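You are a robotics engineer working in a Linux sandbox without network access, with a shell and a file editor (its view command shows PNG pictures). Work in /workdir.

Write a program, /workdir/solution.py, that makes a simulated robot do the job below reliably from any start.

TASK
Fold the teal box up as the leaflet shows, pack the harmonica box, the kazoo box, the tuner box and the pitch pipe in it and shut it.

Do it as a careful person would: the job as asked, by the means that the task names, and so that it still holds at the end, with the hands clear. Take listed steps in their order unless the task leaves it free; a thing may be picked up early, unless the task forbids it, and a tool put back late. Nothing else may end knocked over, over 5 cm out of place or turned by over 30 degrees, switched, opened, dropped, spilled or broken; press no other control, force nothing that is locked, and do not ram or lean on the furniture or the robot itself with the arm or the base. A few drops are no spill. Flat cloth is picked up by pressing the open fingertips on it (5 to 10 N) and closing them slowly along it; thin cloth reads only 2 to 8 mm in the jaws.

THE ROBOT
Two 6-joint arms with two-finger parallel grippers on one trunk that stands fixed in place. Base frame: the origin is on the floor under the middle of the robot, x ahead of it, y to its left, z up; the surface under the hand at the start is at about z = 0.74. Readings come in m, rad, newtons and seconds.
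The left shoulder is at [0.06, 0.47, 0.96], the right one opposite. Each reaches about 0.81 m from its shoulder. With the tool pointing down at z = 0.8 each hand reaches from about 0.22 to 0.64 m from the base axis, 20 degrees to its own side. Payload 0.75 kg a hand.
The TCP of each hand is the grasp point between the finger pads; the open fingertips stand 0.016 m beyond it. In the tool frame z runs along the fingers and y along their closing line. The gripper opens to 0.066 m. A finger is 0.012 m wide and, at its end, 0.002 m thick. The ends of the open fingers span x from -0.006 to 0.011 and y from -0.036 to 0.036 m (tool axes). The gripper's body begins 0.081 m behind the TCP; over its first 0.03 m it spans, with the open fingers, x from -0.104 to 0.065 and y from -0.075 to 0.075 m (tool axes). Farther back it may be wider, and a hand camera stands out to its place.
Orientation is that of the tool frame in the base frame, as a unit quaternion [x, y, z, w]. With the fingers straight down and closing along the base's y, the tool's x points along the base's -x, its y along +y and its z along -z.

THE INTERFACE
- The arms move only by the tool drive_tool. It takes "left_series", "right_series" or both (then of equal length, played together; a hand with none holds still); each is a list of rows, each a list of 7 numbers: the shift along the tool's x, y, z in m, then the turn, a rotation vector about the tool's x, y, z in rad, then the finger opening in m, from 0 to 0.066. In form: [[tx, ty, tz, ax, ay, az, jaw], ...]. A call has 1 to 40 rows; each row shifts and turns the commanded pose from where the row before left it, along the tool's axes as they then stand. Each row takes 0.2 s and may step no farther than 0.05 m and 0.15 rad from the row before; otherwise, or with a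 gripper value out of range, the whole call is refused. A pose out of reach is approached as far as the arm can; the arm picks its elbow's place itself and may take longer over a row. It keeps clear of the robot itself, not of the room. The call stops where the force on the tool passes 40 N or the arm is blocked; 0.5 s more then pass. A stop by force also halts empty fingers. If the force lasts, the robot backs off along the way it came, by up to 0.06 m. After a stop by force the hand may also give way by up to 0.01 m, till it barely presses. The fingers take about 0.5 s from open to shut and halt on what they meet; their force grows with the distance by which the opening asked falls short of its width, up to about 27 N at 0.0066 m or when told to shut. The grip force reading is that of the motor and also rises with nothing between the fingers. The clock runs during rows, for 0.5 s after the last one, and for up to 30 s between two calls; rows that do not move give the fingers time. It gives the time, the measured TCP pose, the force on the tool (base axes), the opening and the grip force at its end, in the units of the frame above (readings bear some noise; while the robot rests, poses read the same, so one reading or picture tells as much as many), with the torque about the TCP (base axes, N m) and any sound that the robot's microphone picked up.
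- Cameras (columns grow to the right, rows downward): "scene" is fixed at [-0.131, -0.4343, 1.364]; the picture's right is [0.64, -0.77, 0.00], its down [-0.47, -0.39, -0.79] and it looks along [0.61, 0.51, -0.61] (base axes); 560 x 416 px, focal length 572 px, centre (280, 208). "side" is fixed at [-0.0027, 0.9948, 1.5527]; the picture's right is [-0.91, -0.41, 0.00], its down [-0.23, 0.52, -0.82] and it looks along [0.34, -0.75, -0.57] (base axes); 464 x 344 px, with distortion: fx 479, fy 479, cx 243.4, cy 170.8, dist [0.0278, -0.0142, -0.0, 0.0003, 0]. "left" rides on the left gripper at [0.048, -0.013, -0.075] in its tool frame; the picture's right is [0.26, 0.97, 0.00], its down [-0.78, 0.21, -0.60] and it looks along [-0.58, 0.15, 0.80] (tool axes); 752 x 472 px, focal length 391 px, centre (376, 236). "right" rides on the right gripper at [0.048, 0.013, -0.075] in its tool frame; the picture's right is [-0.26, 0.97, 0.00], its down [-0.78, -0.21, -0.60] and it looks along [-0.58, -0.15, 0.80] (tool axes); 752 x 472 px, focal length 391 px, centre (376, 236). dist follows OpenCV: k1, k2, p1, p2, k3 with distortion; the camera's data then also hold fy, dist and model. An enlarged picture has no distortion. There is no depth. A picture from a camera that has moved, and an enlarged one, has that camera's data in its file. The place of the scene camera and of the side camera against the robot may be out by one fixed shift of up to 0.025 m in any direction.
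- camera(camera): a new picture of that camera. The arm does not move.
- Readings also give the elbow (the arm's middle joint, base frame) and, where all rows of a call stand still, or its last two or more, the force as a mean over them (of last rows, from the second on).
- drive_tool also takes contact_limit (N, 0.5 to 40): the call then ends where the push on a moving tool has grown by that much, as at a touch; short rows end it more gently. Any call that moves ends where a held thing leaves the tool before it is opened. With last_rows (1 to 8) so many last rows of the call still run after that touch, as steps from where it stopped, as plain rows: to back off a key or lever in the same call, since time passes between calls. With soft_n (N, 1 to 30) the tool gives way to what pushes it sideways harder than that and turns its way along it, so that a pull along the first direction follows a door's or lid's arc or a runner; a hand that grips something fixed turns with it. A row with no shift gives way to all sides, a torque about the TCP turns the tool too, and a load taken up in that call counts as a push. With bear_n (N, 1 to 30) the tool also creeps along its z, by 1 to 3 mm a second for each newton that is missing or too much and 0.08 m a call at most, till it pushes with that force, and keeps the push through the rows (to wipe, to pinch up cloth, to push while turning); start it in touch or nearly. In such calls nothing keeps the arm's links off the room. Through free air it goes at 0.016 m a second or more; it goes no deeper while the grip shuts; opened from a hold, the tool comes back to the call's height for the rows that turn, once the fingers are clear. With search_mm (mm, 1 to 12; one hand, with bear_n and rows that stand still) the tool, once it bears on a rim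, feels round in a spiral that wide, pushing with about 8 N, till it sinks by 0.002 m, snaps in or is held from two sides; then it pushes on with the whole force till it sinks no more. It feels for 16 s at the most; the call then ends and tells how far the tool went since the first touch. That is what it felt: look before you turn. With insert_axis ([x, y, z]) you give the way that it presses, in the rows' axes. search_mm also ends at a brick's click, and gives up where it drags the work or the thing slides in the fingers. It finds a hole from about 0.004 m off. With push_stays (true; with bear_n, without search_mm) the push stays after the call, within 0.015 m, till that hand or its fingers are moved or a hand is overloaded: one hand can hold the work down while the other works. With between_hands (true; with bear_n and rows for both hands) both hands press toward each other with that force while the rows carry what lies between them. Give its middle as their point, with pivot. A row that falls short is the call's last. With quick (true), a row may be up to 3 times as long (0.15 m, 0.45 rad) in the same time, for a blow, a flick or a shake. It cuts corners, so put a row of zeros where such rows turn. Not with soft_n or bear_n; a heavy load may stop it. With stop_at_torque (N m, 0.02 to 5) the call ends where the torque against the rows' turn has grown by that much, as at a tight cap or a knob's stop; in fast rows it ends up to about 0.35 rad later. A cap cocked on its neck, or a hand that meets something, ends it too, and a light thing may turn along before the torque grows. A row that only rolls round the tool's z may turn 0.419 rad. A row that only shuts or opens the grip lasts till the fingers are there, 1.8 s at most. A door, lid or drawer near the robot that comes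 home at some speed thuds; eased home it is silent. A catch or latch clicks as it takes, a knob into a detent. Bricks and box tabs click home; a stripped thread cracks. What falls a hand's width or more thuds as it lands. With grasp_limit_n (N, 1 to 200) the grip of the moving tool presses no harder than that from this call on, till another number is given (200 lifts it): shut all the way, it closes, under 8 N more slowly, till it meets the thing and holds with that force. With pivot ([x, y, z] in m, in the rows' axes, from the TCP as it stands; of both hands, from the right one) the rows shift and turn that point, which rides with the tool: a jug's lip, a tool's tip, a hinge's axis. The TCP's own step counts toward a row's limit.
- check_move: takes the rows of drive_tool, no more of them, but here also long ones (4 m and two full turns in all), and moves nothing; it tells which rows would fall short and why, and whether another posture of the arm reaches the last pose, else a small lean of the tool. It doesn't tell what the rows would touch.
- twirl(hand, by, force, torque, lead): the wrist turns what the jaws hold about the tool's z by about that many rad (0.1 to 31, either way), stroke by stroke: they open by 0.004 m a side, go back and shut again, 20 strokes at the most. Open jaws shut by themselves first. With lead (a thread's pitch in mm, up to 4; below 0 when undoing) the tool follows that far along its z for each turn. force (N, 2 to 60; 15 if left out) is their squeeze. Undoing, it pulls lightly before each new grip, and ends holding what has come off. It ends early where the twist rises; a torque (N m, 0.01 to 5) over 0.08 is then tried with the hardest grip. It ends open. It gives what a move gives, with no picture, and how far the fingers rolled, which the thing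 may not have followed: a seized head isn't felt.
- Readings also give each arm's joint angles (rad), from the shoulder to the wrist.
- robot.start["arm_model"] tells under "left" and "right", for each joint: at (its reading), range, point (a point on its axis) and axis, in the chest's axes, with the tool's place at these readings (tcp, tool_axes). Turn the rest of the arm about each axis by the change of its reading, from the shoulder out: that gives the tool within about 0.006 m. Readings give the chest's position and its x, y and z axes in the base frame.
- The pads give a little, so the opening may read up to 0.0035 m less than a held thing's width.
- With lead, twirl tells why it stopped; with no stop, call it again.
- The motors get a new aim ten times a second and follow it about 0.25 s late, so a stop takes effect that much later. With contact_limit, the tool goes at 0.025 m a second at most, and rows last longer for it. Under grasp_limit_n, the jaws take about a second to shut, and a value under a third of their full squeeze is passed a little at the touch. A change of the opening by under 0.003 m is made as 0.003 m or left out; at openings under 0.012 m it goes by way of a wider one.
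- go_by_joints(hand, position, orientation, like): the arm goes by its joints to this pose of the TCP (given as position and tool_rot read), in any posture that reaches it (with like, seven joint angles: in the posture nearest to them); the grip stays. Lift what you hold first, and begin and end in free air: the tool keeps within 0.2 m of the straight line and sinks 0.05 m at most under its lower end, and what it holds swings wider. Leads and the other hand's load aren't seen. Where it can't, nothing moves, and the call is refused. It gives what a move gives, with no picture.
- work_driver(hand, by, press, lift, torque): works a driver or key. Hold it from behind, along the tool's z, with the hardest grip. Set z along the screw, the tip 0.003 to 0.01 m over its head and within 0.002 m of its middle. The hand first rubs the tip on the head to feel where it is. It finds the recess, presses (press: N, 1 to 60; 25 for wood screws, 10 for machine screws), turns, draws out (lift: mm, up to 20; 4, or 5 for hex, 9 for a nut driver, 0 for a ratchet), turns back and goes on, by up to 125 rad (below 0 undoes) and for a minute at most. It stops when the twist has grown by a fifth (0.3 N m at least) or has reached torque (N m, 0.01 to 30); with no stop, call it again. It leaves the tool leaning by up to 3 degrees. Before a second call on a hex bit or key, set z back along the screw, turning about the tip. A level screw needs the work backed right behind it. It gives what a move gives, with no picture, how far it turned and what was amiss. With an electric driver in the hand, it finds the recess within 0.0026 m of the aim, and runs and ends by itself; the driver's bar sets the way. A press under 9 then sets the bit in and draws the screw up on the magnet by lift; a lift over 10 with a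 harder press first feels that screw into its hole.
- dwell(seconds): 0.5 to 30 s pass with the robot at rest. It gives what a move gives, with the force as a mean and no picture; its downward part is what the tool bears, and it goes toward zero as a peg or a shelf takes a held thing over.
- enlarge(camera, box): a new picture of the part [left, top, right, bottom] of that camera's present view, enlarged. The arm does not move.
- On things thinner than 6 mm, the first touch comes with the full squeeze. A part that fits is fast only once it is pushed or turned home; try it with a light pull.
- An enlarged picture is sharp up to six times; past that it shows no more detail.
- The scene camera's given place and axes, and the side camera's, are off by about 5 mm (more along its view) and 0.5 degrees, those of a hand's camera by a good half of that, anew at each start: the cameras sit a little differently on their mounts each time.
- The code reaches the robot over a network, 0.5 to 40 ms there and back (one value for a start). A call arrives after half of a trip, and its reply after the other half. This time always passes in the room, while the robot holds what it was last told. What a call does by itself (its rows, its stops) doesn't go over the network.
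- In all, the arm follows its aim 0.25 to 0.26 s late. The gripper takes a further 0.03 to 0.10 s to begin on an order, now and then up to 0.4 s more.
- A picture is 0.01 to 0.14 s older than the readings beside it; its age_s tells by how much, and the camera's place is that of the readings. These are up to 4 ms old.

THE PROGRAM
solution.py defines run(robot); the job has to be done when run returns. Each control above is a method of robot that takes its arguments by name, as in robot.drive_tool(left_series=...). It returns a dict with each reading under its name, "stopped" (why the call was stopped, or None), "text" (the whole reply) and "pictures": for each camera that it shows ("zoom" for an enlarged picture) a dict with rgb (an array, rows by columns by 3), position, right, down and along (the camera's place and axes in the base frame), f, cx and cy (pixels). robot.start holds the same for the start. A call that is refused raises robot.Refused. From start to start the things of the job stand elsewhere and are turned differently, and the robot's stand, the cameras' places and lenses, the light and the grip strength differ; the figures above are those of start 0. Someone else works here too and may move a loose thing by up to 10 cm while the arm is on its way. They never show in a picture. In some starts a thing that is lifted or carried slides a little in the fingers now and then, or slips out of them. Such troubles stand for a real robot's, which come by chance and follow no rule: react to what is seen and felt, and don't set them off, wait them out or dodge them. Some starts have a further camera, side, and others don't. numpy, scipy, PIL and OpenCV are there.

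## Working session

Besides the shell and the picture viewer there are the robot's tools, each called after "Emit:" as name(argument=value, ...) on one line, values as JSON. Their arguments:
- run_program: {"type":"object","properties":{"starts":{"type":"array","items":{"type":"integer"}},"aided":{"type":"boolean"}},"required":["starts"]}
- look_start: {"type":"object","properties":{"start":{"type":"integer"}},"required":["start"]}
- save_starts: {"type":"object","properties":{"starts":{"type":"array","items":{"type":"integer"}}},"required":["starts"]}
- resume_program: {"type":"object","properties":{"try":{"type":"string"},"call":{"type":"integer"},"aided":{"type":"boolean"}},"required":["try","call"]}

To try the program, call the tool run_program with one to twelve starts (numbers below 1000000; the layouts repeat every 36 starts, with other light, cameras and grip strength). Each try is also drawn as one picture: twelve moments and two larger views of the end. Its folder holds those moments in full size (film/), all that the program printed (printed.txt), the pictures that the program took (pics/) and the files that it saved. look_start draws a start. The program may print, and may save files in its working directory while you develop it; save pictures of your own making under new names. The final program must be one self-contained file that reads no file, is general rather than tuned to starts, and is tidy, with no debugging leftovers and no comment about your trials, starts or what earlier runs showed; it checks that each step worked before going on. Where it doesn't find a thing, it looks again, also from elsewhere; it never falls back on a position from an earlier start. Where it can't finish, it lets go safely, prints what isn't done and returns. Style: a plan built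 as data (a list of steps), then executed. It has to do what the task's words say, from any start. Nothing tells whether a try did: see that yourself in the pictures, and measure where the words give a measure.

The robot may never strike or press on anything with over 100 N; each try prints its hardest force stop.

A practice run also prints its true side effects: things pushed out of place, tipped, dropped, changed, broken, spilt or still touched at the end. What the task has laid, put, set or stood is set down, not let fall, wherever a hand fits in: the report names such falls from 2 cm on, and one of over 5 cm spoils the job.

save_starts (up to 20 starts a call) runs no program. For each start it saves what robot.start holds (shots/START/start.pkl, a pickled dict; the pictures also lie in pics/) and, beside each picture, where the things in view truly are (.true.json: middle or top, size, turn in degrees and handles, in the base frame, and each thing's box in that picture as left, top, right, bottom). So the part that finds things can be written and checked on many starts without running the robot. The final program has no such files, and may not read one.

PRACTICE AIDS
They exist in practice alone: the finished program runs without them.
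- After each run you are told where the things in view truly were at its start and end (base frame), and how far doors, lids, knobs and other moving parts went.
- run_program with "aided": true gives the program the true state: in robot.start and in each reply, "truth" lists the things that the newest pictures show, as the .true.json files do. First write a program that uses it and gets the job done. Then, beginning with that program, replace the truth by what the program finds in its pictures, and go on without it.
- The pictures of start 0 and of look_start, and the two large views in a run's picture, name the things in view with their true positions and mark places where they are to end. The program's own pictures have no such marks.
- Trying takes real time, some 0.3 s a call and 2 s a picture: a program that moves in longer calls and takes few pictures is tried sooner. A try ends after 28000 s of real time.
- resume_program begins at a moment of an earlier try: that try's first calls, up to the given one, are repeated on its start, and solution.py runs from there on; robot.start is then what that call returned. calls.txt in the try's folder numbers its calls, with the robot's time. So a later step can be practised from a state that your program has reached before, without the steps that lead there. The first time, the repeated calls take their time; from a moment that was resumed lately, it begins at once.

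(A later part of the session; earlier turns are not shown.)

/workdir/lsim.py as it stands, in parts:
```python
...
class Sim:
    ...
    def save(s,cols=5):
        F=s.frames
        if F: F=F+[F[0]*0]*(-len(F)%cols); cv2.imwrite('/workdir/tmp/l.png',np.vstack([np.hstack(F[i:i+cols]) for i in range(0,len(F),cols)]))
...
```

View /workdir/runs/062_start26/film.png

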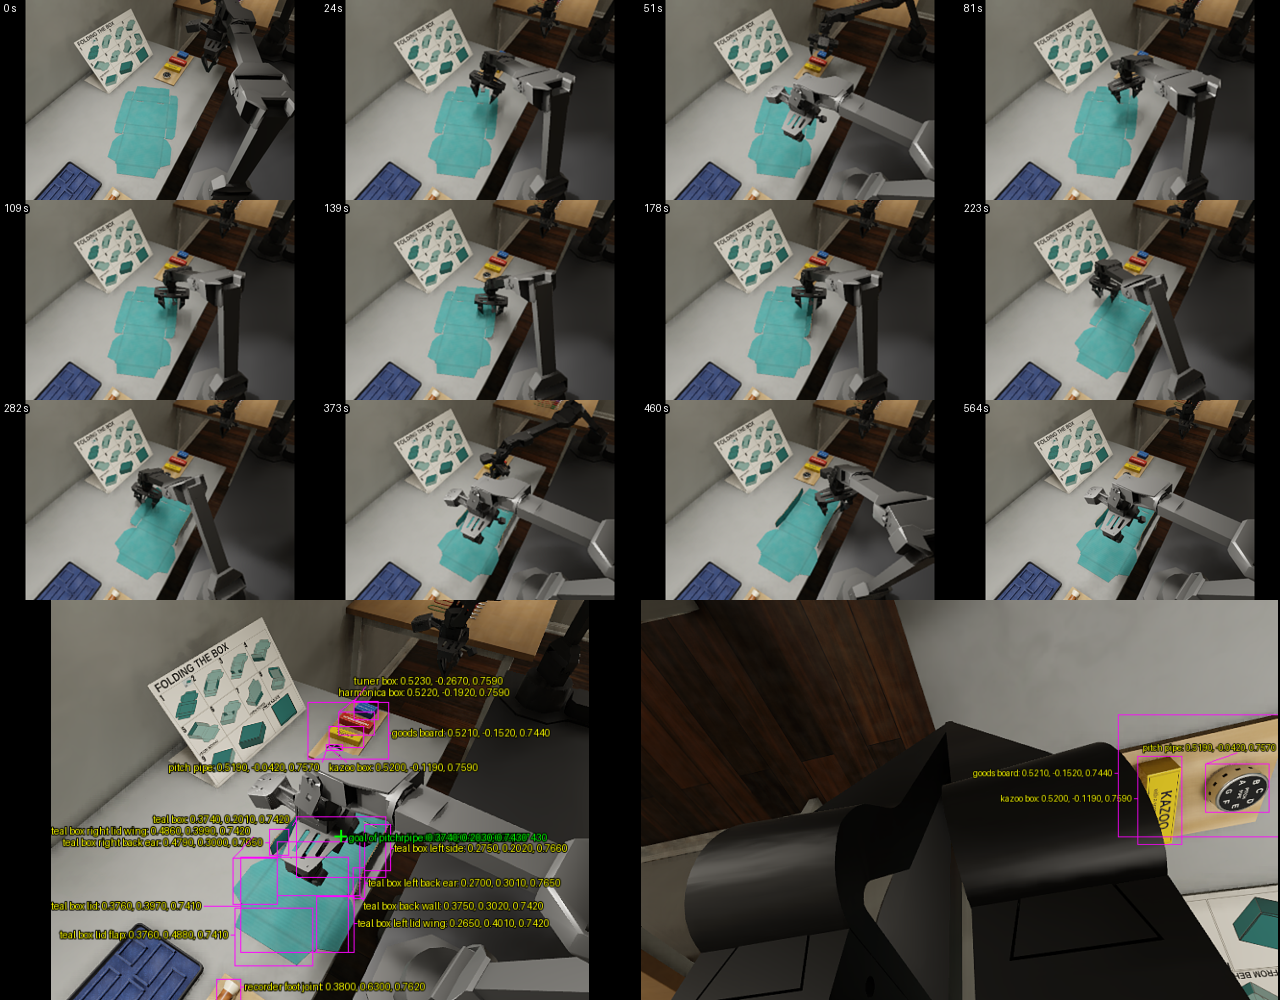

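View /workdir/runs/062_start27/film.png

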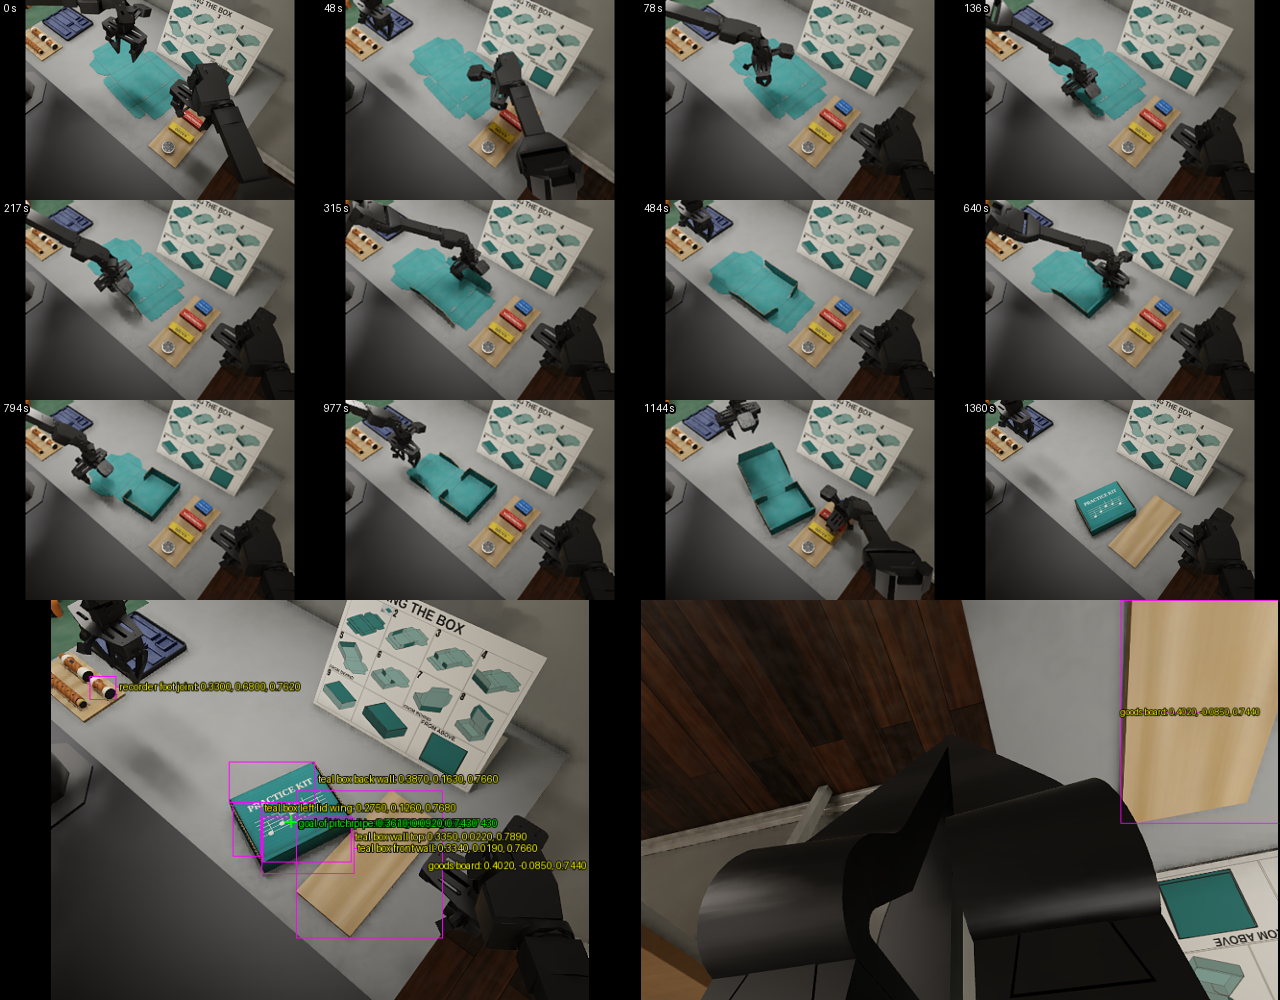

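```bash
cd /workdir && python3 - <<'EOF'
from PIL import Image
ims=[]
for s in range(28,36):
    im=Image.open(f'runs/062_start{s}/film.png').crop((50,600,590,1000))
    ims.append(im)
W,H=540,400
M=Image.new('RGB',(W*3,H*3))
for i,im in enumerate(ims): M.paste(im,((i%3)*W,(i//3)*H))
M.save('tmp/ends062.png')
EOF
grep -n "def " job.py
```

```text
10:def sin(deg):
14:def cos(deg):
18:def atan2(y, x):
22:def between(keys, n):
27:def rest_after(angle):
32:def tcp(P, R, finger=0, gap=0):
40:    def __init__(self, p, yaw, z=TABLE):
43:    def at(self, x, y, z=0):
46:    def all(self, points):
49:    def local(self, p):
52:    def sub(self, x, y, yaw):
55:    def solid(self, width, length, height):
62:    def __init__(self, robot):
70:    def box(self):
74:    def angle(self, crease):
77:    def expect(self, state):
82:    def expect_box(self, frame, spread):
85:    def gap(self, hand):
88:    def tip(self, hand, finger=0):
92:    def too_high(self, hand):
96:    def view_in(self, reply, camera):
106:    def view(self, camera):
110:    def fixed_views(self):
113:    def stir(self, shift=0.003):
120:    def look(self, hand, *creases):
141:    def tell(self, hand, spot, height, *states):
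151:    def spot_box(self, views, radius, turns):
161:    def can(self, hand, marks, spare=0.008):
169:    def heading(self, hand, P):
173:    def gaze(self, hand, P, height, heading=None, tilt=0):
187:    def go(self, hand, mark):
195:    def inspect(self, hand, spot, *creases, height=85, heading=None):
210:    def bear(self, hand, on, z, push, above=50):
223:    def rise(self, hand, by=0.07):
235:    def park(self, *hands):
242:def find_blank(job):
256:def calibrate(job, hand):
272:def find_board(job):
273:    def place(views, board, radius, yaws, cell):
294:def prod(job, hand, P, z, push=0, pace=None):
301:def hold(job, hand, P, push, z=4):
305:def slide(job, goal):
316:def overlap(job, points, longer=0):
321:def footprint(job):
326:def best_place(job, wish, wrists, room, nearest, turns=range(-15, 16, 5), spare=20):
332:    def cost(F):
345:def draw_near(job):
359:def carry(job, place):
361:    def on(F, r, gap, lift=0):
366:    def clear(F):
370:    def there(way, turned):
417:    def __init__(self, job, frame, flip, length=48.5, need=1):
420:    def mark(self, finger, u, z, lean, gap, jaw=None, push=(0, 0), pace=None):
425:    def tip(self, finger):
428:    def move(self, *marks, **options):
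432:    def face(angle, r):
436:    def span(self, u, angle, lean):
442:    def lean_for(self, u, angle, depth):
446:    def stand(self, u, lean, press):
457:    def stroke(self, start, goal):
487:    def lay(self, start, goal):
491:        def lean(a):
494:        def on(a, push, gap=2):
497:        def load(a):
500:        def ease(a):
517:def side_fork(job, sx, box):
521:def crease(job, name, fork_at, stroked, wanted, farthest=125, laid=0):
550:def raise_side(job, sx):
556:def bend_inner_wall(job):
560:def fold_wing(job, sx):
564:def fold_flap(job):
570:def swing_ear(job, sx):
574:    def on(a, gap, higher=0):
575:        def axes(tilt, a):
609:def front_section(wall, top, inner, r):
619:def push_front_over(job, box, wall, top):
624:    def anchor(z, push=0, pace=None):
627:    def on(u, z, tilt, push=(0, 0), corner=1):
631:    def under(wall, top, inner, depth, tilt, inward=0, down=0, clear=0):
637:    def follow(keys):
642:    def lift_edge(u, depth):
674:def pinched(job):
684:def curl_inner_wall(job):
697:    def on(wall, top, inner, lean, clear, down, higher=0):
704:    def astride(lean, gap, z, jaw, down=0):
708:    def seat():
763:def front_state(wall, inner, sides, ears):
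772:def front_is_shut(job):
776:def close_front(job):
795:def seat_tabs(job):
809:def pin(job, box, x, height=51, force=17, tilt=40):
813:    def on(z, push=0, pace=None):
818:def unpin(job):
823:def sweep_ear(job, sx, wanted=85.5):
827:    def on(a, z=33, clear=0):
853:def back_section(wall, lid, flap, r, off=1.5):
855:    def along(a):
860:def lid_state(wall, lid, flap):
869:def raise_back(job):
875:    def on(wall, lid, bent, gap, r=20):
879:    def under(wall, radius, push=0):
883:    def lift():
916:def shut_lid(job):
923:    def left(P, push=(0, 0, 0), pace=None, tilt=40, jaw=0.06):
927:    def on_lid(wall, lid, clear=0):
933:    def right(middle, push=(0, 0)):
936:    def astride(lid, bent, inward=0, down=0, clear=0):
939:    def tuck(keys, more=0):
944:    def pressing(y, z, gap, down):
948:    def bring_over():
962:    def tuck_flap():
1012:def in_box(job, p):
1016:def resting_at(job, p, yaw):
1021:def spot_good(job, name, views, near, radius, turns, cell):
1038:def search(job, name, wide):
1052:def find_good(job, name):
1075:def astride_good(F, tilt, z=0, gap=0, pace=None):
1080:def over_wall(F):
1084:def least_tilt(job, F, spare=0.018):
1089:def grip_for(job, here):
1101:def take(job, size, grip, tilt, misses):
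1118:def lift_over(job, there, tilt):
1130:def set_down(job, there, tilt):
1140:def place_in_box(job, name):
1145:def lies_right(job, name, found):
1151:def stays_put(job):
1158:def pack(job, name):
1202:def check_goods(job):
1237:def let_go(job):
1250:def carry_out(job, what, place, step, *args):
1269:def run(robot):
```

View /workdir/tmp/ends062.png

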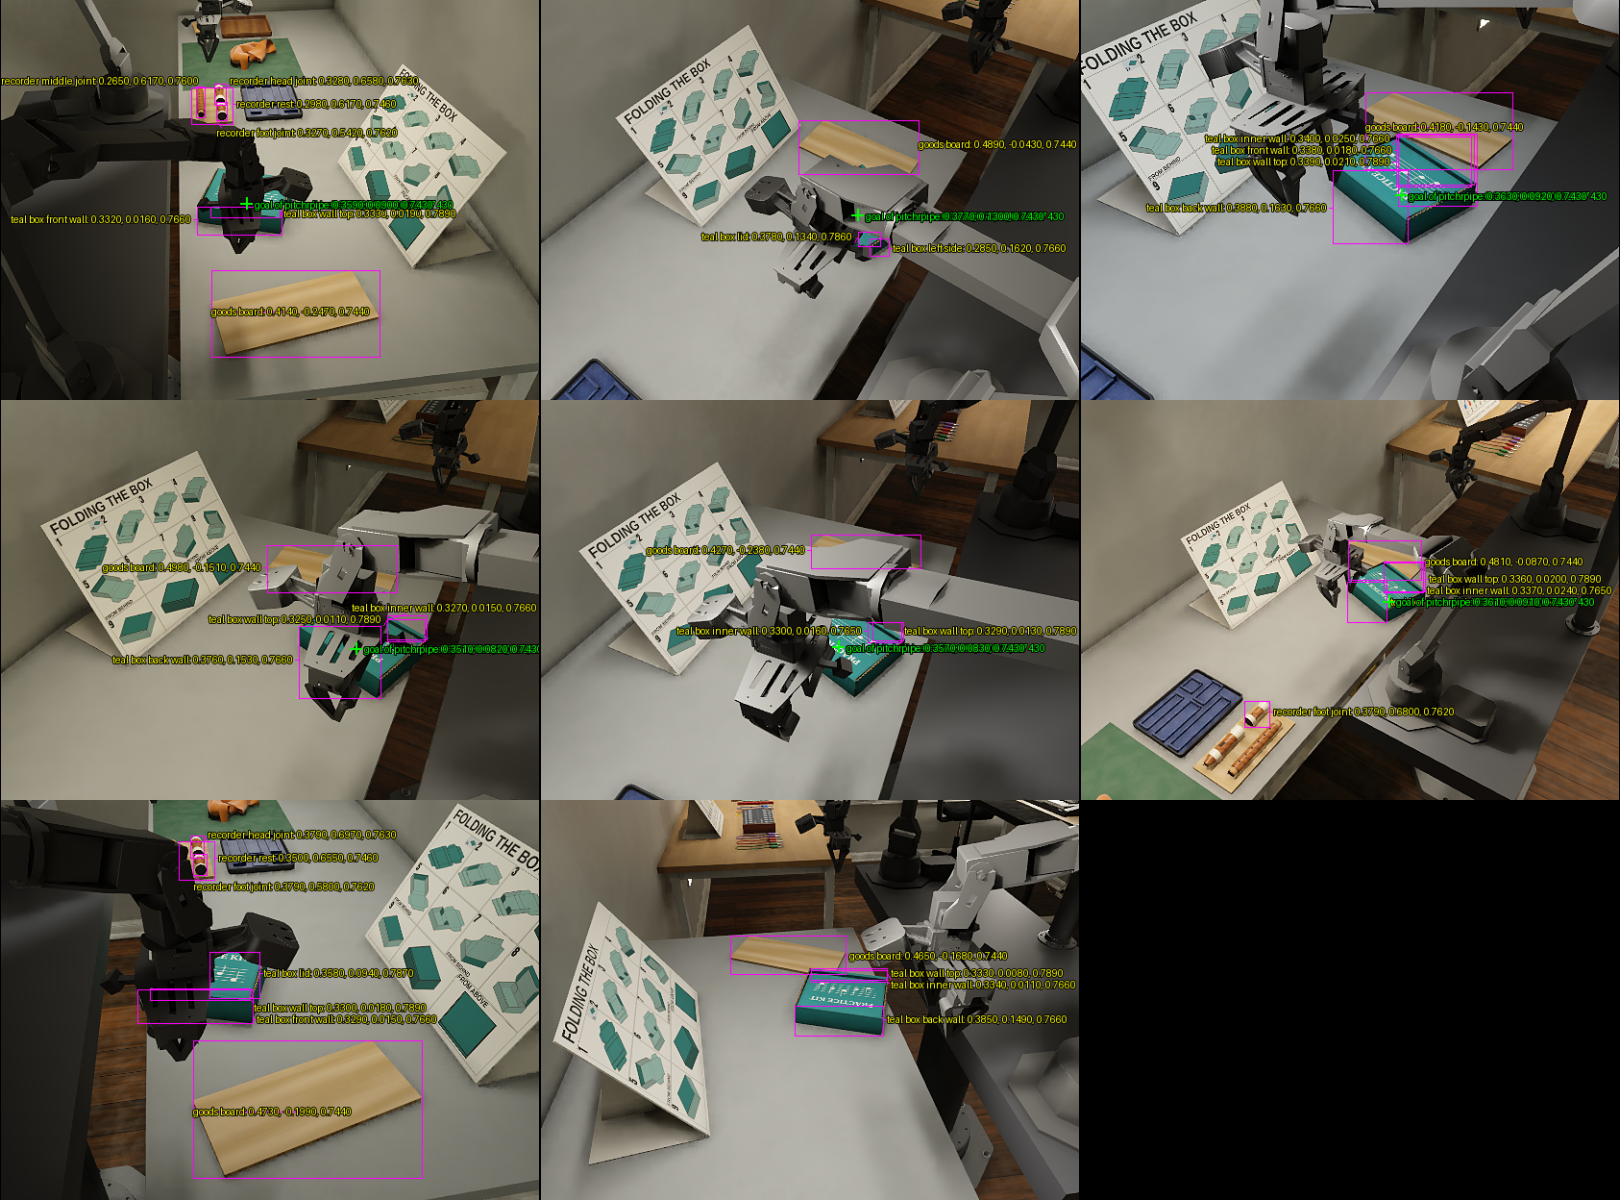

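```bash
cd /workdir && sed -n 1,415p job.py
```

```text
PARK = {'left': ([0.30, 0.42, 1.0], DOWN, OPEN), 'right': ([0.31, -0.28, 0.95], DOWN, 0.0)}
SIDE = {-1: 'left ', 1: 'right '}
STILL = (None, None, None, np.zeros(3))


class Failed(Exception):
    pass


def sin(deg):
    return np.sin(np.radians(deg))


def cos(deg):
    return np.cos(np.radians(deg))


def atan2(y, x):
    return np.degrees(np.arctan2(y, x))


def between(keys, n):
    keys = np.array(keys, float)
    return [k0 + u * (k1 - k0) for k0, k1 in zip(keys, keys[1:]) for u in np.arange(1, n + 1) / n]


def rest_after(angle):
    """Where a crease comes to rest that was bent to an angle."""
    return max(0.0, 0.595 * (angle - 14.5))


def tcp(P, R, finger=0, gap=0):
    """The TCP that brings a fingertip (-1, 1, or 0 for their middle) to P."""
    return P - R @ [0.002, finger * gap / 2, 0.016]


class Frame:
    """A place on the table; coordinates in it are in mm, its yaw in degrees."""

    def __init__(self, p, yaw, z=TABLE):
        self.p, self.yaw, self.R = np.array([p[0], p[1], z]), yaw, Rz(yaw)

    def at(self, x, y, z=0):
        return self.p + self.R @ np.array([x, y, z]) / 1000

    def all(self, points):
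        return self.p + np.asarray(points) @ self.R.T / 1000

    def local(self, p):
        return (p - self.p) @ self.R * 1000

    def sub(self, x, y, yaw):
        return Frame(self.at(x, y), self.yaw + yaw, self.p[2])

    def solid(self, width, length, height):
        return np.array([self.at(x * width / 2, y * length / 2, z * height) for x in (-1, 1) for y in (-1, 1) for z in (0, 1)])


class Job(Rig):
    """The robot together with what it has seen."""

    def __init__(self, robot):
        super().__init__(robot)
        self.belief = Belief()
        self.gain = {name: even_gain(picture['rgb']) for name, picture in robot.start['pictures'].items()}
        self.first = {name: self.view_in(robot.start, name) for name in self.gain}
        self.board, self.edge, self.goods, self.cleared = None, None, {}, []

    @property
    def box(self):
        x, y, yaw = self.belief.x[Belief.PLACE]
        return Frame((x, y), np.degrees(yaw))

    def angle(self, crease):
        return np.degrees(self.belief.x[Belief.index(crease)].sum())

    def expect(self, state):
        """Take creases to stand at angles, each given with its spread."""
        for crease, (angle, spread) in state.items():
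            self.belief.expect(crease, np.radians(angle), np.radians(spread))

    def expect_box(self, frame, spread):
        self.belief.reset(Belief.PLACE, [*frame.p[:2], np.radians(frame.yaw)], spread * np.array([1, 1, 7]))

    def gap(self, hand):
        return 1000 * self.last[hand + '_finger_gap']

    def tip(self, hand, finger=0):
        p, R = self.arm[hand].pose()
        return p - tcp(0, R, finger, self.gap(hand) / 1000)

    def too_high(self, hand):
        """How far (mm) a hand stands above where it was sent."""
        return 1000 * (self.arm[hand].pose()[0] - self.arm[hand].target()[0])[2]

    def view_in(self, reply, camera):
        view = View(reply['pictures'][camera], self.gain[camera])
        if camera in HANDS:
            view.ride(np.array(reply[camera + '_position']), Rot.from_quat(reply[camera + '_tool_rot']).as_matrix(),
                      reply[camera + '_finger_gap'])
            view.joints = np.array(reply[camera + '_joint angles'])[JOINTS]
            self.belief.place_camera(view, self.arm[camera], self.belief.x)
            view.hide(*self.arm[HANDS[camera == 'left']].pose())
        return view

    def view(self, camera):
        self.note(self.robot.dwell(seconds=0.5))
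        return self.view_in({**self.last, **self.note(self.robot.camera(camera=camera))}, camera)

    def fixed_views(self):
        return [self.view(camera) for camera in self.gain if camera not in HANDS]

    def stir(self, shift=0.003):
        """Allow for what a push may have done to the box and to the panels that stand free."""
        raised = np.abs(self.belief.x[Belief.ANGLES]) > 0.08
        free = [raised[hangs_on(crease)].any() for crease in CREASES]
        self.belief.loosen(Belief.PLACE, shift * np.array([1, 1, 7]))
        self.belief.loosen(Belief.ANGLES, np.where(free, 0.025, 0.003))

    def look(self, hand, *creases):
        """Fit the box to a picture of a hand's camera; tells whether it shows the box and those creases."""
        belief, arm, view = self.belief, self.arm[hand], self.view(hand)
        unsure = {crease: (np.radians(self.angle(crease)), belief.spread(crease)) for crease in SEEN_CREASES if belief.unsure(crease)}
        fit = belief.fit(view, arm, belief.x, 30)
        for crease in dict.fromkeys([*creases, *unsure]):
            if not fit.shows(crease, 5 * (crease in unsure)) and (crease in creases or fit.own(crease).size > 10):
                turned = np.eye(len(belief.x))[Belief.index(crease)].mean(0)
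                start = fit.x if fit.good else belief.x
                others = [belief.fit(view, arm, start + np.radians(by) * turned, 15) for by in (-75, -50, -30, -14, 14, 30, 50)]
                fit = max([fit] + others, key=lambda f: f.merit)
        self.shown = view, fit  #D
        unseen = [crease for crease in {*creases, *unsure} if not (fit.good and fit.shows(crease, 5 * (crease in unsure)))]
        if fit.good:
            belief.accept(fit)
            for h in HANDS:
                self.arm[h].offset = belief.x[Belief.ARM[h]][:6]
        for crease in unseen:
            belief.expect(crease, *unsure.get(crease, (np.radians(self.angle(crease)), 0.2)))
        return fit.good and not set(unseen) & set(creases)

    def tell(self, hand, spot, height, *states):
        """Take on that one of several states of the creases which a new picture bears out best."""
        self.gaze(hand, self.box.at(*spot), height)
        view, merits = self.view(hand), []
        for state in states:
            self.expect(state)
            merits.append(self.belief.fit(view, self.arm[hand], self.belief.x, 30).merit)
        log('    tell', merits)  #D
        self.expect(states[np.argmax(merits)])

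    def spot_box(self, views, radius, turns):
        """Place the box roughly by its teal area."""
        box = self.box
        shift, yaw, merit = match(views, self.belief.solids(self.belief.x), teal_score, box.at(0, 0, 3), radius,
                                  np.arange(-turns, turns + 1, 4), 0.006)
        log('spot box', shift, yaw, merit)  #D
        if merit > 0.1:
            self.expect_box(Frame(box.p + shift, box.yaw + yaw), 0.02)
        return merit > 0.1

    def can(self, hand, marks, spare=0.008):
        """Whether a hand reaches all marks with something to spare."""
        arm = self.arm[hand]
        try:
            return all(arm.slack(p - 0.2 * R[:, 2]) > spare and arm.posture(p, R) is not None for p, R, *_ in marks)
        except Unreachable:
            return False

    def heading(self, hand, P):
        d = P - self.arm[hand].shoulder
        return atan2(d[1], d[0])

    def gaze(self, hand, P, height, heading=None, tilt=0):
        """Bring the open fingertips to a height (mm) from which the camera looks at P."""
        seat, axes = self.first[hand].mount
        natural = self.heading(hand, P)
        heading = natural if heading is None else heading
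        for lean in range(0, 46, 5):
            R = Rz(natural) @ Ry(-lean) @ Rz(heading - natural) @ Ry(-tilt) @ DOWN
            along, above = R @ axes[:, 2], R @ (seat - [0, 0, 0.016])
            eye = P + along * (TABLE + height / 1000 + above[2] - P[2]) / min(along[2], -0.25)
            mark = eye - R @ seat, R, OPEN
            if self.can(hand, [mark], 0.02):
                return self.go(hand, mark)
        raise Unreachable('no place to look from')

    def go(self, hand, mark):
        arm = self.arm[hand]
        if self.travel(hand, mark) or np.linalg.norm(arm.pose()[0] - mark[0]) > 0.015:
            log('    astray', hand, 1000 * (arm.pose()[0] - mark[0]))  #D
            arm.lost = True
            if self.travel(hand, mark, 4, contact_limit=20):
                raise Failed('the %s arm was stopped on its way' % hand)

    def inspect(self, hand, spot, *creases, height=85, heading=None):
        """Look at a spot of the box till the box and those creases are seen, from elsewhere if need be."""
        for more, aside in ((0, 0), (60, 35), (130, -35), (60, 0)):
            P = self.box.at(*spot)
            try:
                self.gaze(hand, P, height + more, aside + (self.heading(hand, P) if heading is None else self.box.yaw + heading))
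            except Unreachable as trouble:
                log('    cannot look', repr(trouble)[:200])  #D
                continue
            if self.look(hand, *creases):
                return
            if more > 100:
                self.spot_box([self.view(hand)] + self.fixed_views(), 0.15, 40)
        raise Failed('cannot make out the ' + (' and '.join(creases) or 'box'))

    def bear(self, hand, on, z, push, above=50):
        """Set the fingertips down at about a height and press; on(z, push, pace) gives the marks. Gives the height felt."""
        self.go(hand, on(z + above))
        self.move(hand, on(z + 8))
        self.settle(hand)
        self.move(hand, on(z, 0, 0.004), on(z, 8))
        z += np.clip(self.too_high(hand), -4, 6)
        for share in (1, 0.8, 0.6):
            if not self.move(hand, on(z, share * push)):
                self.state('  bears', '%s z %.1f push %.0f F %s' % (hand, z, share * push, np.round(self.last[hand + '_ft_force'])))  #D
                return z
        raise Failed('the %s hand cannot press there' % hand)

    def rise(self, hand, by=0.07):
        arm = self.arm[hand]
        if arm.lost:
            arm.goal = arm.q.copy()
        p, R = arm.target()
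        wrist = p + by * UP - 0.2 * R[:, 2]
        try:
            self.move(hand, STILL, (p + by * UP + max(0, 0.002 - arm.slack(wrist)) * unit(arm.shoulder - wrist),))
        except Unreachable:
            shoulder = np.eye(6)[1] * by / arm.jacobian(arm.goal)[2][2, 1]
            self.play({hand: [(arm.goal + u * shoulder, arm.jaw, np.zeros(3)) for u in np.linspace(0, 1, 8)]})

    def park(self, *hands):
        for hand in hands:
            self.go(hand, PARK[hand])


# ---- finding things ----

def find_blank(job):
    job.expect_box(Frame((0.44, 0.18), 0), 0.1)
    if not job.spot_box(job.first.values(), 0.25, 76):
        job.park('right', 'left')
        if not job.spot_box([job.view(hand) for hand in HANDS] + job.fixed_views(), 0.35, 76):
            raise Failed('no blank in view')


SURVEY = {'left': [((0, -60), 190, 0, 0), ((40, -110), 140, 50, -10), ((-40, 130), 170, 115, 0), ((-90, -60), 130, -50, -10),
                   ((-60, 100), 130, -110, 0), ((0, -120), 100, 0, 20)],
          'right': [((0, -90), 190, 0, 10), ((60, -130), 140, -55, 0), ((-60, -130), 140, 55, 0), ((0, -150), 90, 0, 25),
                    ((-60, -140), 130, 100, 0)]}


def calibrate(job, hand):
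    """See the blank from several sides, which shows where it lies and where the hand truly is."""
    job.park(*(other for other in HANDS if other != hand))
    seen = 0
    for spot, height, aside, tilt in SURVEY[hand]:
        P = job.box.at(*spot)
        try:
            job.gaze(hand, P, height, job.heading(hand, P) + aside, tilt)
        except Unreachable:
            log('unreachable view', spot)  #D
            continue
        seen += job.look(hand) or (job.spot_box([job.view(hand)], 0.15, 20) and job.look(hand))
    if seen < 3:
        raise Failed('the %s camera does not find the blank' % hand)


def find_board(job):
    def place(views, board, radius, yaws, cell):
        shift, yaw, merit = match(views, [board.solid(300, 130, 8)], board_score, board.at(0, 0, 8), radius, yaws, cell)
        log('board', shift, yaw, merit)  #D
        if merit < 0.1:
            raise Failed('no board in view')
        return Frame(board.p + shift, board.yaw + yaw)
    board = Frame((0.44, -0.13), 0)
    job.gaze('right', board.p, 230, tilt=-5)
    board = place([job.view('right'), *job.first.values(), *job.fixed_views()], board, 0.22, np.arange(-90, 90, 6), 0.006)
    views = []
    for x in (-70, 70):
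        job.gaze('right', board.at(x, 0), 190, tilt=-5)
        views.append(job.view('right'))
    job.board = place(views, board, 0.06, np.arange(-14, 15, 2), 0.003)
    job.park('right')
    job.edge = min(job.board.solid(300, 130, 8)[:, 0].min(), job.box.all(footprint(job))[:, 0].min())
    job.report_board()  #D


# ---- moving the box ----

def prod(job, hand, P, z, push=0, pace=None):
    """The shut fingertips over a point, leaning as much as the reach asks."""
    far = np.linalg.norm((P - job.arm[hand].shoulder)[:2])
    R = Rz(job.heading(hand, P)) @ Ry(-np.degrees(np.arcsin(np.clip((far - 0.57) / 0.2, 0, 0.68)))) @ DOWN
    return tcp(P + UP * z / 1000, R), R, 0, -push * UP, pace


def hold(job, hand, P, push, z=4):
    job.bear(hand, lambda *how: prod(job, hand, P, *how), z, push, 66)


def slide(job, goal):
    """Press on the floor of the box, or on its wall top once there is one, and draw it along."""
    box = job.box
    y, z = (-72.5, 52) if front_is_shut(job) else (0, 4)
    hold(job, 'left', box.at(0, y), 12, z)
    drag = 6 * unit(goal.p - box.p + 1e-9) - 12 * UP
    job.move('left', *[(*prod(job, 'left', P, z)[:3], drag) for P in between([box.at(0, y), goal.at(0, y)], 11)])
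    job.rise('left')
    job.expect_box(goal, 0.012)


def overlap(job, points, longer=0):
    """How deep (mm) points reach into the board; below 0 it is their distance from it."""
    return (np.array([150 + longer, 65]) - np.abs(job.board.local(points)[:, :2])).min(1).max()


def footprint(job):
    poses = unfold(np.zeros(3), job.belief.x[Belief.ANGLES])[0]
    return 1000 * np.vstack([piece.points[::6] @ poses[piece.panel][0].T + poses[piece.panel][1] for piece in PIECES])


def best_place(job, wish, wrists, room, nearest, turns=range(-15, 16, 5), spare=20):
    """The place near a wished one where the box is clear of the rest and the wrists get to their points of it."""
    points = np.vstack([footprint(job), *room])
    near, beyond = min(0.2, job.edge), max(0.495, job.board.p[1] + 0.685)
    longer = 22 * (job.angle('lid flap') > 20)

    def cost(F):
        spots = F.all(points)
        tight = max(0, spare - 1000 * min(job.arm[hand].slack(F.at(*point)) for hand, point in wrists))
        outside = max(0, near - spots[:, 0].min()) + max(0, spots[:, 1].max() - beyond)
        return (1000 * np.linalg.norm(F.p - wish.p) + 2.5 * abs(F.yaw - wish.yaw) + 0.25 * tight ** 2
                + 30 * max(0, overlap(job, spots, longer) + 10) + 2000 * outside)
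    best = min((Frame(wish.p[:2] + [x, y], wish.yaw + yaw) for x in np.arange(-0.1, 0.025, 0.01)
                if wish.p[0] + x > nearest or x > 0.015
                for y in np.arange(-0.04, 0.15, 0.005) for yaw in turns), key=cost)
    log('    place', best.p[:2], best.yaw, 'cost %.0f' % cost(best), 'slack', [int(1000 * job.arm[h].slack(best.at(*p))) for h, p in wrists])  #D
    return best


def draw_near(job):
    """Slide the blank by the least way that brings its near side within easy reach and clear of the robot's trunk."""
    wrists = [('left', (85, 0, 180))]
    for _ in range(3):
        job.inspect('left', (0, -60), height=130)
        box = job.box
        nearest = 0.203 + 0.187 * cos(box.yaw) + 0.022 * abs(sin(box.yaw))
        if job.arm['left'].slack(box.at(*wrists[0][1])) > 0.016 and box.p[0] > nearest:
            return
        wish = Frame((max(box.p[0], nearest + 0.013), box.p[1]), box.yaw)
        slide(job, best_place(job, wish, wrists, (), max(nearest + 0.012, job.edge + 0.055), [0], 42))
    raise Failed('the blank does not slide')


def carry(job, place):
    """Take the box by its near side and set it at the best place near a wished one, unless it is there."""
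    def on(F, r, gap, lift=0):
        fork = side_fork(job, -1, F)
        u, z = fork.face(angle, r)
        return fork.mark(0, u + 1.5, z + lift, angle - 90, gap)

    def clear(F):
        ways = [Frame(F.p + [0, y, 0], F.yaw) for y in np.arange(0, 0.04, 0.004)]
        return next((G for G in ways if overlap(job, G.all(points)) < -3), ways[-1])

    def there(way, turned):
        return np.linalg.norm(job.box.p - goal.p) < way and abs(job.box.yaw - goal.yaw) < turned

    wish, nearest = Frame(place.wish[:2], place.wish[2]), max(place.nearest, job.edge + place.inside)
    goal, points = best_place(job, wish, place.wrists, place.room, nearest), footprint(job)
    if there(place.leeway, 300 * place.leeway):
        return
    for attempt in range(5):
        job.inspect('left', (-80, 0, 20), 'left side', height=100, heading=-90)
        box, angle = job.box, max(job.angle('left side'), 80)
        if there(0.006 + 0.002 * attempt, 2.5 + attempt):
            return
        if box.p[0] - 0.2 * cos(angle) < 0.31:
            slide(job, Frame((0.37, box.p[1]), box.yaw))
            continue
        job.go('left', on(box, 75, 36))
        job.move('left', on(box, 55, 36))
        job.settle('left')
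        job.move('left', on(box, 24, 36))
        job.move('left', on(box, 24, 0), on(box, 24, 0), grasp_limit_n=200)
        way = [clear(Frame(k[:2], k[2])) for k in between([(*box.p[:2], box.yaw), (*goal.p[:2], goal.yaw)], 8)]
        job.move('left', *[on(F, 24, 0, 3) for F in [box] + way], on(goal, 24, 0), step=0.015)
        job.move('left', on(goal, 24, 36), on(goal, 24, 36), on(goal, 75, 36))
        job.stir()
        job.expect_box(goal, 0.008)
    raise Failed('the box does not stay where it is set')


# A wished place (x, y, yaw), the points of the box that the wrists must get to and room that the fingers need (mm),
# the least x, the least distance from the table's edge, and how far off the box may stay (m).
Place = namedtuple('Place', 'wish wrists room nearest inside leeway', defaults=((), 0.325, 0.055, 0))
FOR_SIDE = Place((0.393, 0.195, 0), [('left', (150, 0, 250))], [(0, -190, 0)])
FOR_EARS = Place((0.375, 0.195, 0), [('left', (112, -112, 285))], [(0, -190, 0)], 0.36, 0.08)
FOR_FRONT = Place((0.375, 0.195, 0), [('right', (-98, -183, 205)), ('left', (66, -95, 300))], [(-66, -192, 0)], inside=0.075)
FOR_LID = Place((0.43, 0.12, 4), [('right', (-16, -207, 216)), ('left', (135, 70, 300))])
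FOR_PACKING = Place((0.36, 0.09, -20), [('right', P) for P in ((-46, -100, 196), (53, -116, 196), (-46, -96, 265), (-20, -152, 290))])
STILL_THERE = FOR_PACKING._replace(leeway=0.03)


# ---- creasing ----

TAPER = 0.079


class Fork:
    """The left hand astride a crease. The frame's x points inward, and a lean over 0 tips the wrist that way."""
```

```bash
cd /workdir && sed -n 515,608p job.py; sed -n 1205,1290p job.py
```

```text
def side_fork(job, sx, box):
    return Fork(job, box.sub(96.5 * sx, 0, 90 + 90 * sx), -sx)


def crease(job, name, fork_at, stroked, wanted, farthest=125, laid=0):
    """Bend a panel, stroke by stroke and at last by laying it over, till it stays at the wanted angle."""
    before, firmer, stopped = -90, 1, False
    for _ in range(12):
        fork = fork_at(job.box)
        spot = job.box.local(fork.F.at(-10, 0, 15))
        job.inspect('left', spot, name, heading=fork.F.yaw - job.box.yaw - 90 * fork.flip)
        fork, angle = fork_at(job.box), job.angle(name)
        if angle >= wanted:
            return
        if stopped:
            firmer = max(firmer - 0.12, 0.7)
        elif angle < before + 2:
            firmer, stroked = min(firmer + 0.1, 1.45 / fork.need), stroked - 4 * (laid > 0)
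        before = angle
        fork.need *= firmer
        job.expect({name: (angle + 15, 15)})
        if angle < stroked:
            rest = fork.stroke(0, 38) if angle < 3.5 else fork.stroke(angle, farthest)
        else:
            rest, laid, wanted = fork.lay(angle, laid), min(laid + 6, 172), wanted - 1.5
        stopped = fork.stopped
        job.stir()
        job.expect({name: (max(angle, rest - 5), 9)})
        if 'side' in name and rest > 70:
            job.expect({name.replace('side', ear): (-6, 7) for ear in ('front ear', 'back ear')})
    raise Failed('the %s does not stay bent' % name)


def raise_side(job, sx):
    if sx < 0 and job.angle('left side') < 30:
        draw_near(job)
    crease(job, SIDE[sx] + 'side', lambda box: side_fork(job, sx, box), 57, 80.5, laid=152)


def bend_inner_wall(job):
    crease(job, 'inner wall', lambda box: Fork(job, box.sub(0, -124.6, 90), 1, 53.7), 11, 11, 88)


def fold_wing(job, sx):
    crease(job, SIDE[sx] + 'lid wing', lambda box: Fork(job, box.sub(92.5 * sx, 211, 90 + 90 * sx), -sx, 39.5, 1.25), 50, 86, laid=166)


def fold_flap(job):
    crease(job, 'lid flap', lambda box: Fork(job, box.sub(0, 267.5, -90), -1, 39.8, 1.3), 48, 48, 108)


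# ---- the ears and the front ----

def swing_ear(job, sx):
    """Grip a front ear from above and swing it in, while the right hand holds the blank."""
    name, wall = SIDE[sx] + 'front ear', SIDE[sx] + 'side'

    def on(a, gap, higher=0):
        def axes(tilt, a):
            up, inward = np.array([sx * cos(tilt), 0, sin(tilt)]), np.array([-sx * sin(tilt), 0, cos(tilt)])
            return up, np.array([0, -cos(a), 0]) + sin(a) * inward
        tilt = np.interp(a, [-8, 70], [side, min(side + 3, 86)])
        up, x = axes(np.interp(a, [-8, 70], [87, tilt]), min(a, 145))
        R = box.R @ np.array([sx * x, np.cross(-up, sx * x), -up]).T
        up, out = axes(tilt, a)
        return tcp(box.at(*([sx * 96.5, -73.3, 1.5 + higher] + 29 * up + 35 * out)), R), R, gap / 1000

    for goal in (155, 160, 165, None):
        job.inspect('left', (sx * 85, -85, 25), name, wall, height=100, heading=-60)
        box, start, side = job.box, job.angle(name), job.angle(wall)
        if start > 68:
            return job.park('left')
        if goal is None:
            raise Failed('the %s springs back' % name)
        job.park('left')
        hold(job, 'right', box.at(-sx * 70, -165), 10)
        job.go('left', on(start, 36, 45))
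        job.move('left', on(start, 36, 24))
        job.settle('left')
        job.move('left', on(start, 36, -3), on(start, 36), on(start, 0), on(start, 0), on(start, 0, 4), grasp_limit_n=200)
        job.move('left', *[on(a, 0, 4) for a in np.linspace(start, goal, 24)])
        job.state('  swung', 'gap %.1f' % job.gap('left'))  #D
        rest = rest_after(goal)
        job.move('left', *[on(a, 0, 4) for a in np.linspace(goal, rest, 10)])
        job.move('left', on(rest, 0), on(rest, 26), on(rest, 26), on(rest, 26, 45))
        job.park('left')
        job.rise('right')
        job.park('right')
        job.stir()
        job.expect({name: (rest - 5, 12)})


    for name in GOODS:
        found = spot_good(job, name, [view], place_in_box(job, name), 0.06, 90, 0.003)
        if not (found and in_box(job, found.p)) and not pack(job, name):
            raise Failed('the %s does not get into the box' % name)
    job.park('left')


# What is done, where the box has to stand for it, and how.
PLAN = [
    ('find the blank', None, find_blank),
    ('sight the left hand', None, calibrate, 'left'),
    ('sight the right hand', None, calibrate, 'right'),
    ('find the board', None, find_board),
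    ('raise the left side', None, raise_side, -1),
    ('raise the right side', FOR_SIDE, raise_side, 1),
    ('turn the left front ear in', FOR_EARS, swing_ear, -1),
    ('turn the right front ear in', FOR_EARS, swing_ear, 1),
    ('bend the inner wall', None, bend_inner_wall),
    ('raise the front wall and roll the inner wall over', FOR_FRONT, close_front),
    ('press the tabs home', None, seat_tabs),
    ('turn the left back ear in', FOR_LID, sweep_ear, -1),
    ('turn the right back ear in', None, sweep_ear, 1),
    ('fold the left wing', None, fold_wing, -1),
    ('fold the right wing', None, fold_wing, 1),
    ('fold the flap', None, fold_flap),
    ('raise the back wall', FOR_PACKING, raise_back),
    *[('pack the ' + name, STILL_THERE, pack, name) for name in GOODS],
    ('see that all is packed', STILL_THERE, check_goods),
    ('shut the lid', STILL_THERE, shut_lid)]
TRIES = 4


def let_go(job):
    """Open the hands a little, lift them clear and park them."""
    for hand in HANDS:
        try:
            if np.linalg.norm(job.arm[hand].pose()[0] - PARK[hand][0]) > 0.03:
                job.sync(hand)
                job.play({hand: [(job.arm[hand].goal, min(OPEN, job.gap(hand) / 1000 + 0.016), np.zeros(3))] * 2})
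                job.rise(hand, max(0.01, TABLE + 0.15 - job.tip(hand)[2]))
                job.park(hand)
        except (Failed, Unreachable, job.robot.Refused) as trouble:
            print('The %s hand cannot go to its parking place: %s' % (hand, trouble))


def carry_out(job, what, place, step, *args):
    """Do one step; when it fails, clear the hands, find the box anew and try again. Tells whether it was done."""
    for attempt in range(TRIES):
        try:
            if attempt and job.board:
                job.stir(0.008)
                job.inspect('left', (0, -20, 20), height=170)
                job.park('left')
            if place:
                carry(job, place)
            step(job, *args)
            return True
        except (Failed, Unreachable, ValueError, job.robot.Refused) as trouble:
            job.trouble(trouble)  #D
            print('Could not %s: %s' % (what, trouble))
            let_go(job)
    return False


def run(robot):
    job = Job(robot)
    for k, entry in enumerate(PLAN):
        if not carry_out(job, *entry):
            print('Not done: %s.' % '; '.join(what for what, *_ in PLAN[k:]))
            return
    print('The box is folded, packed and shut.')
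```

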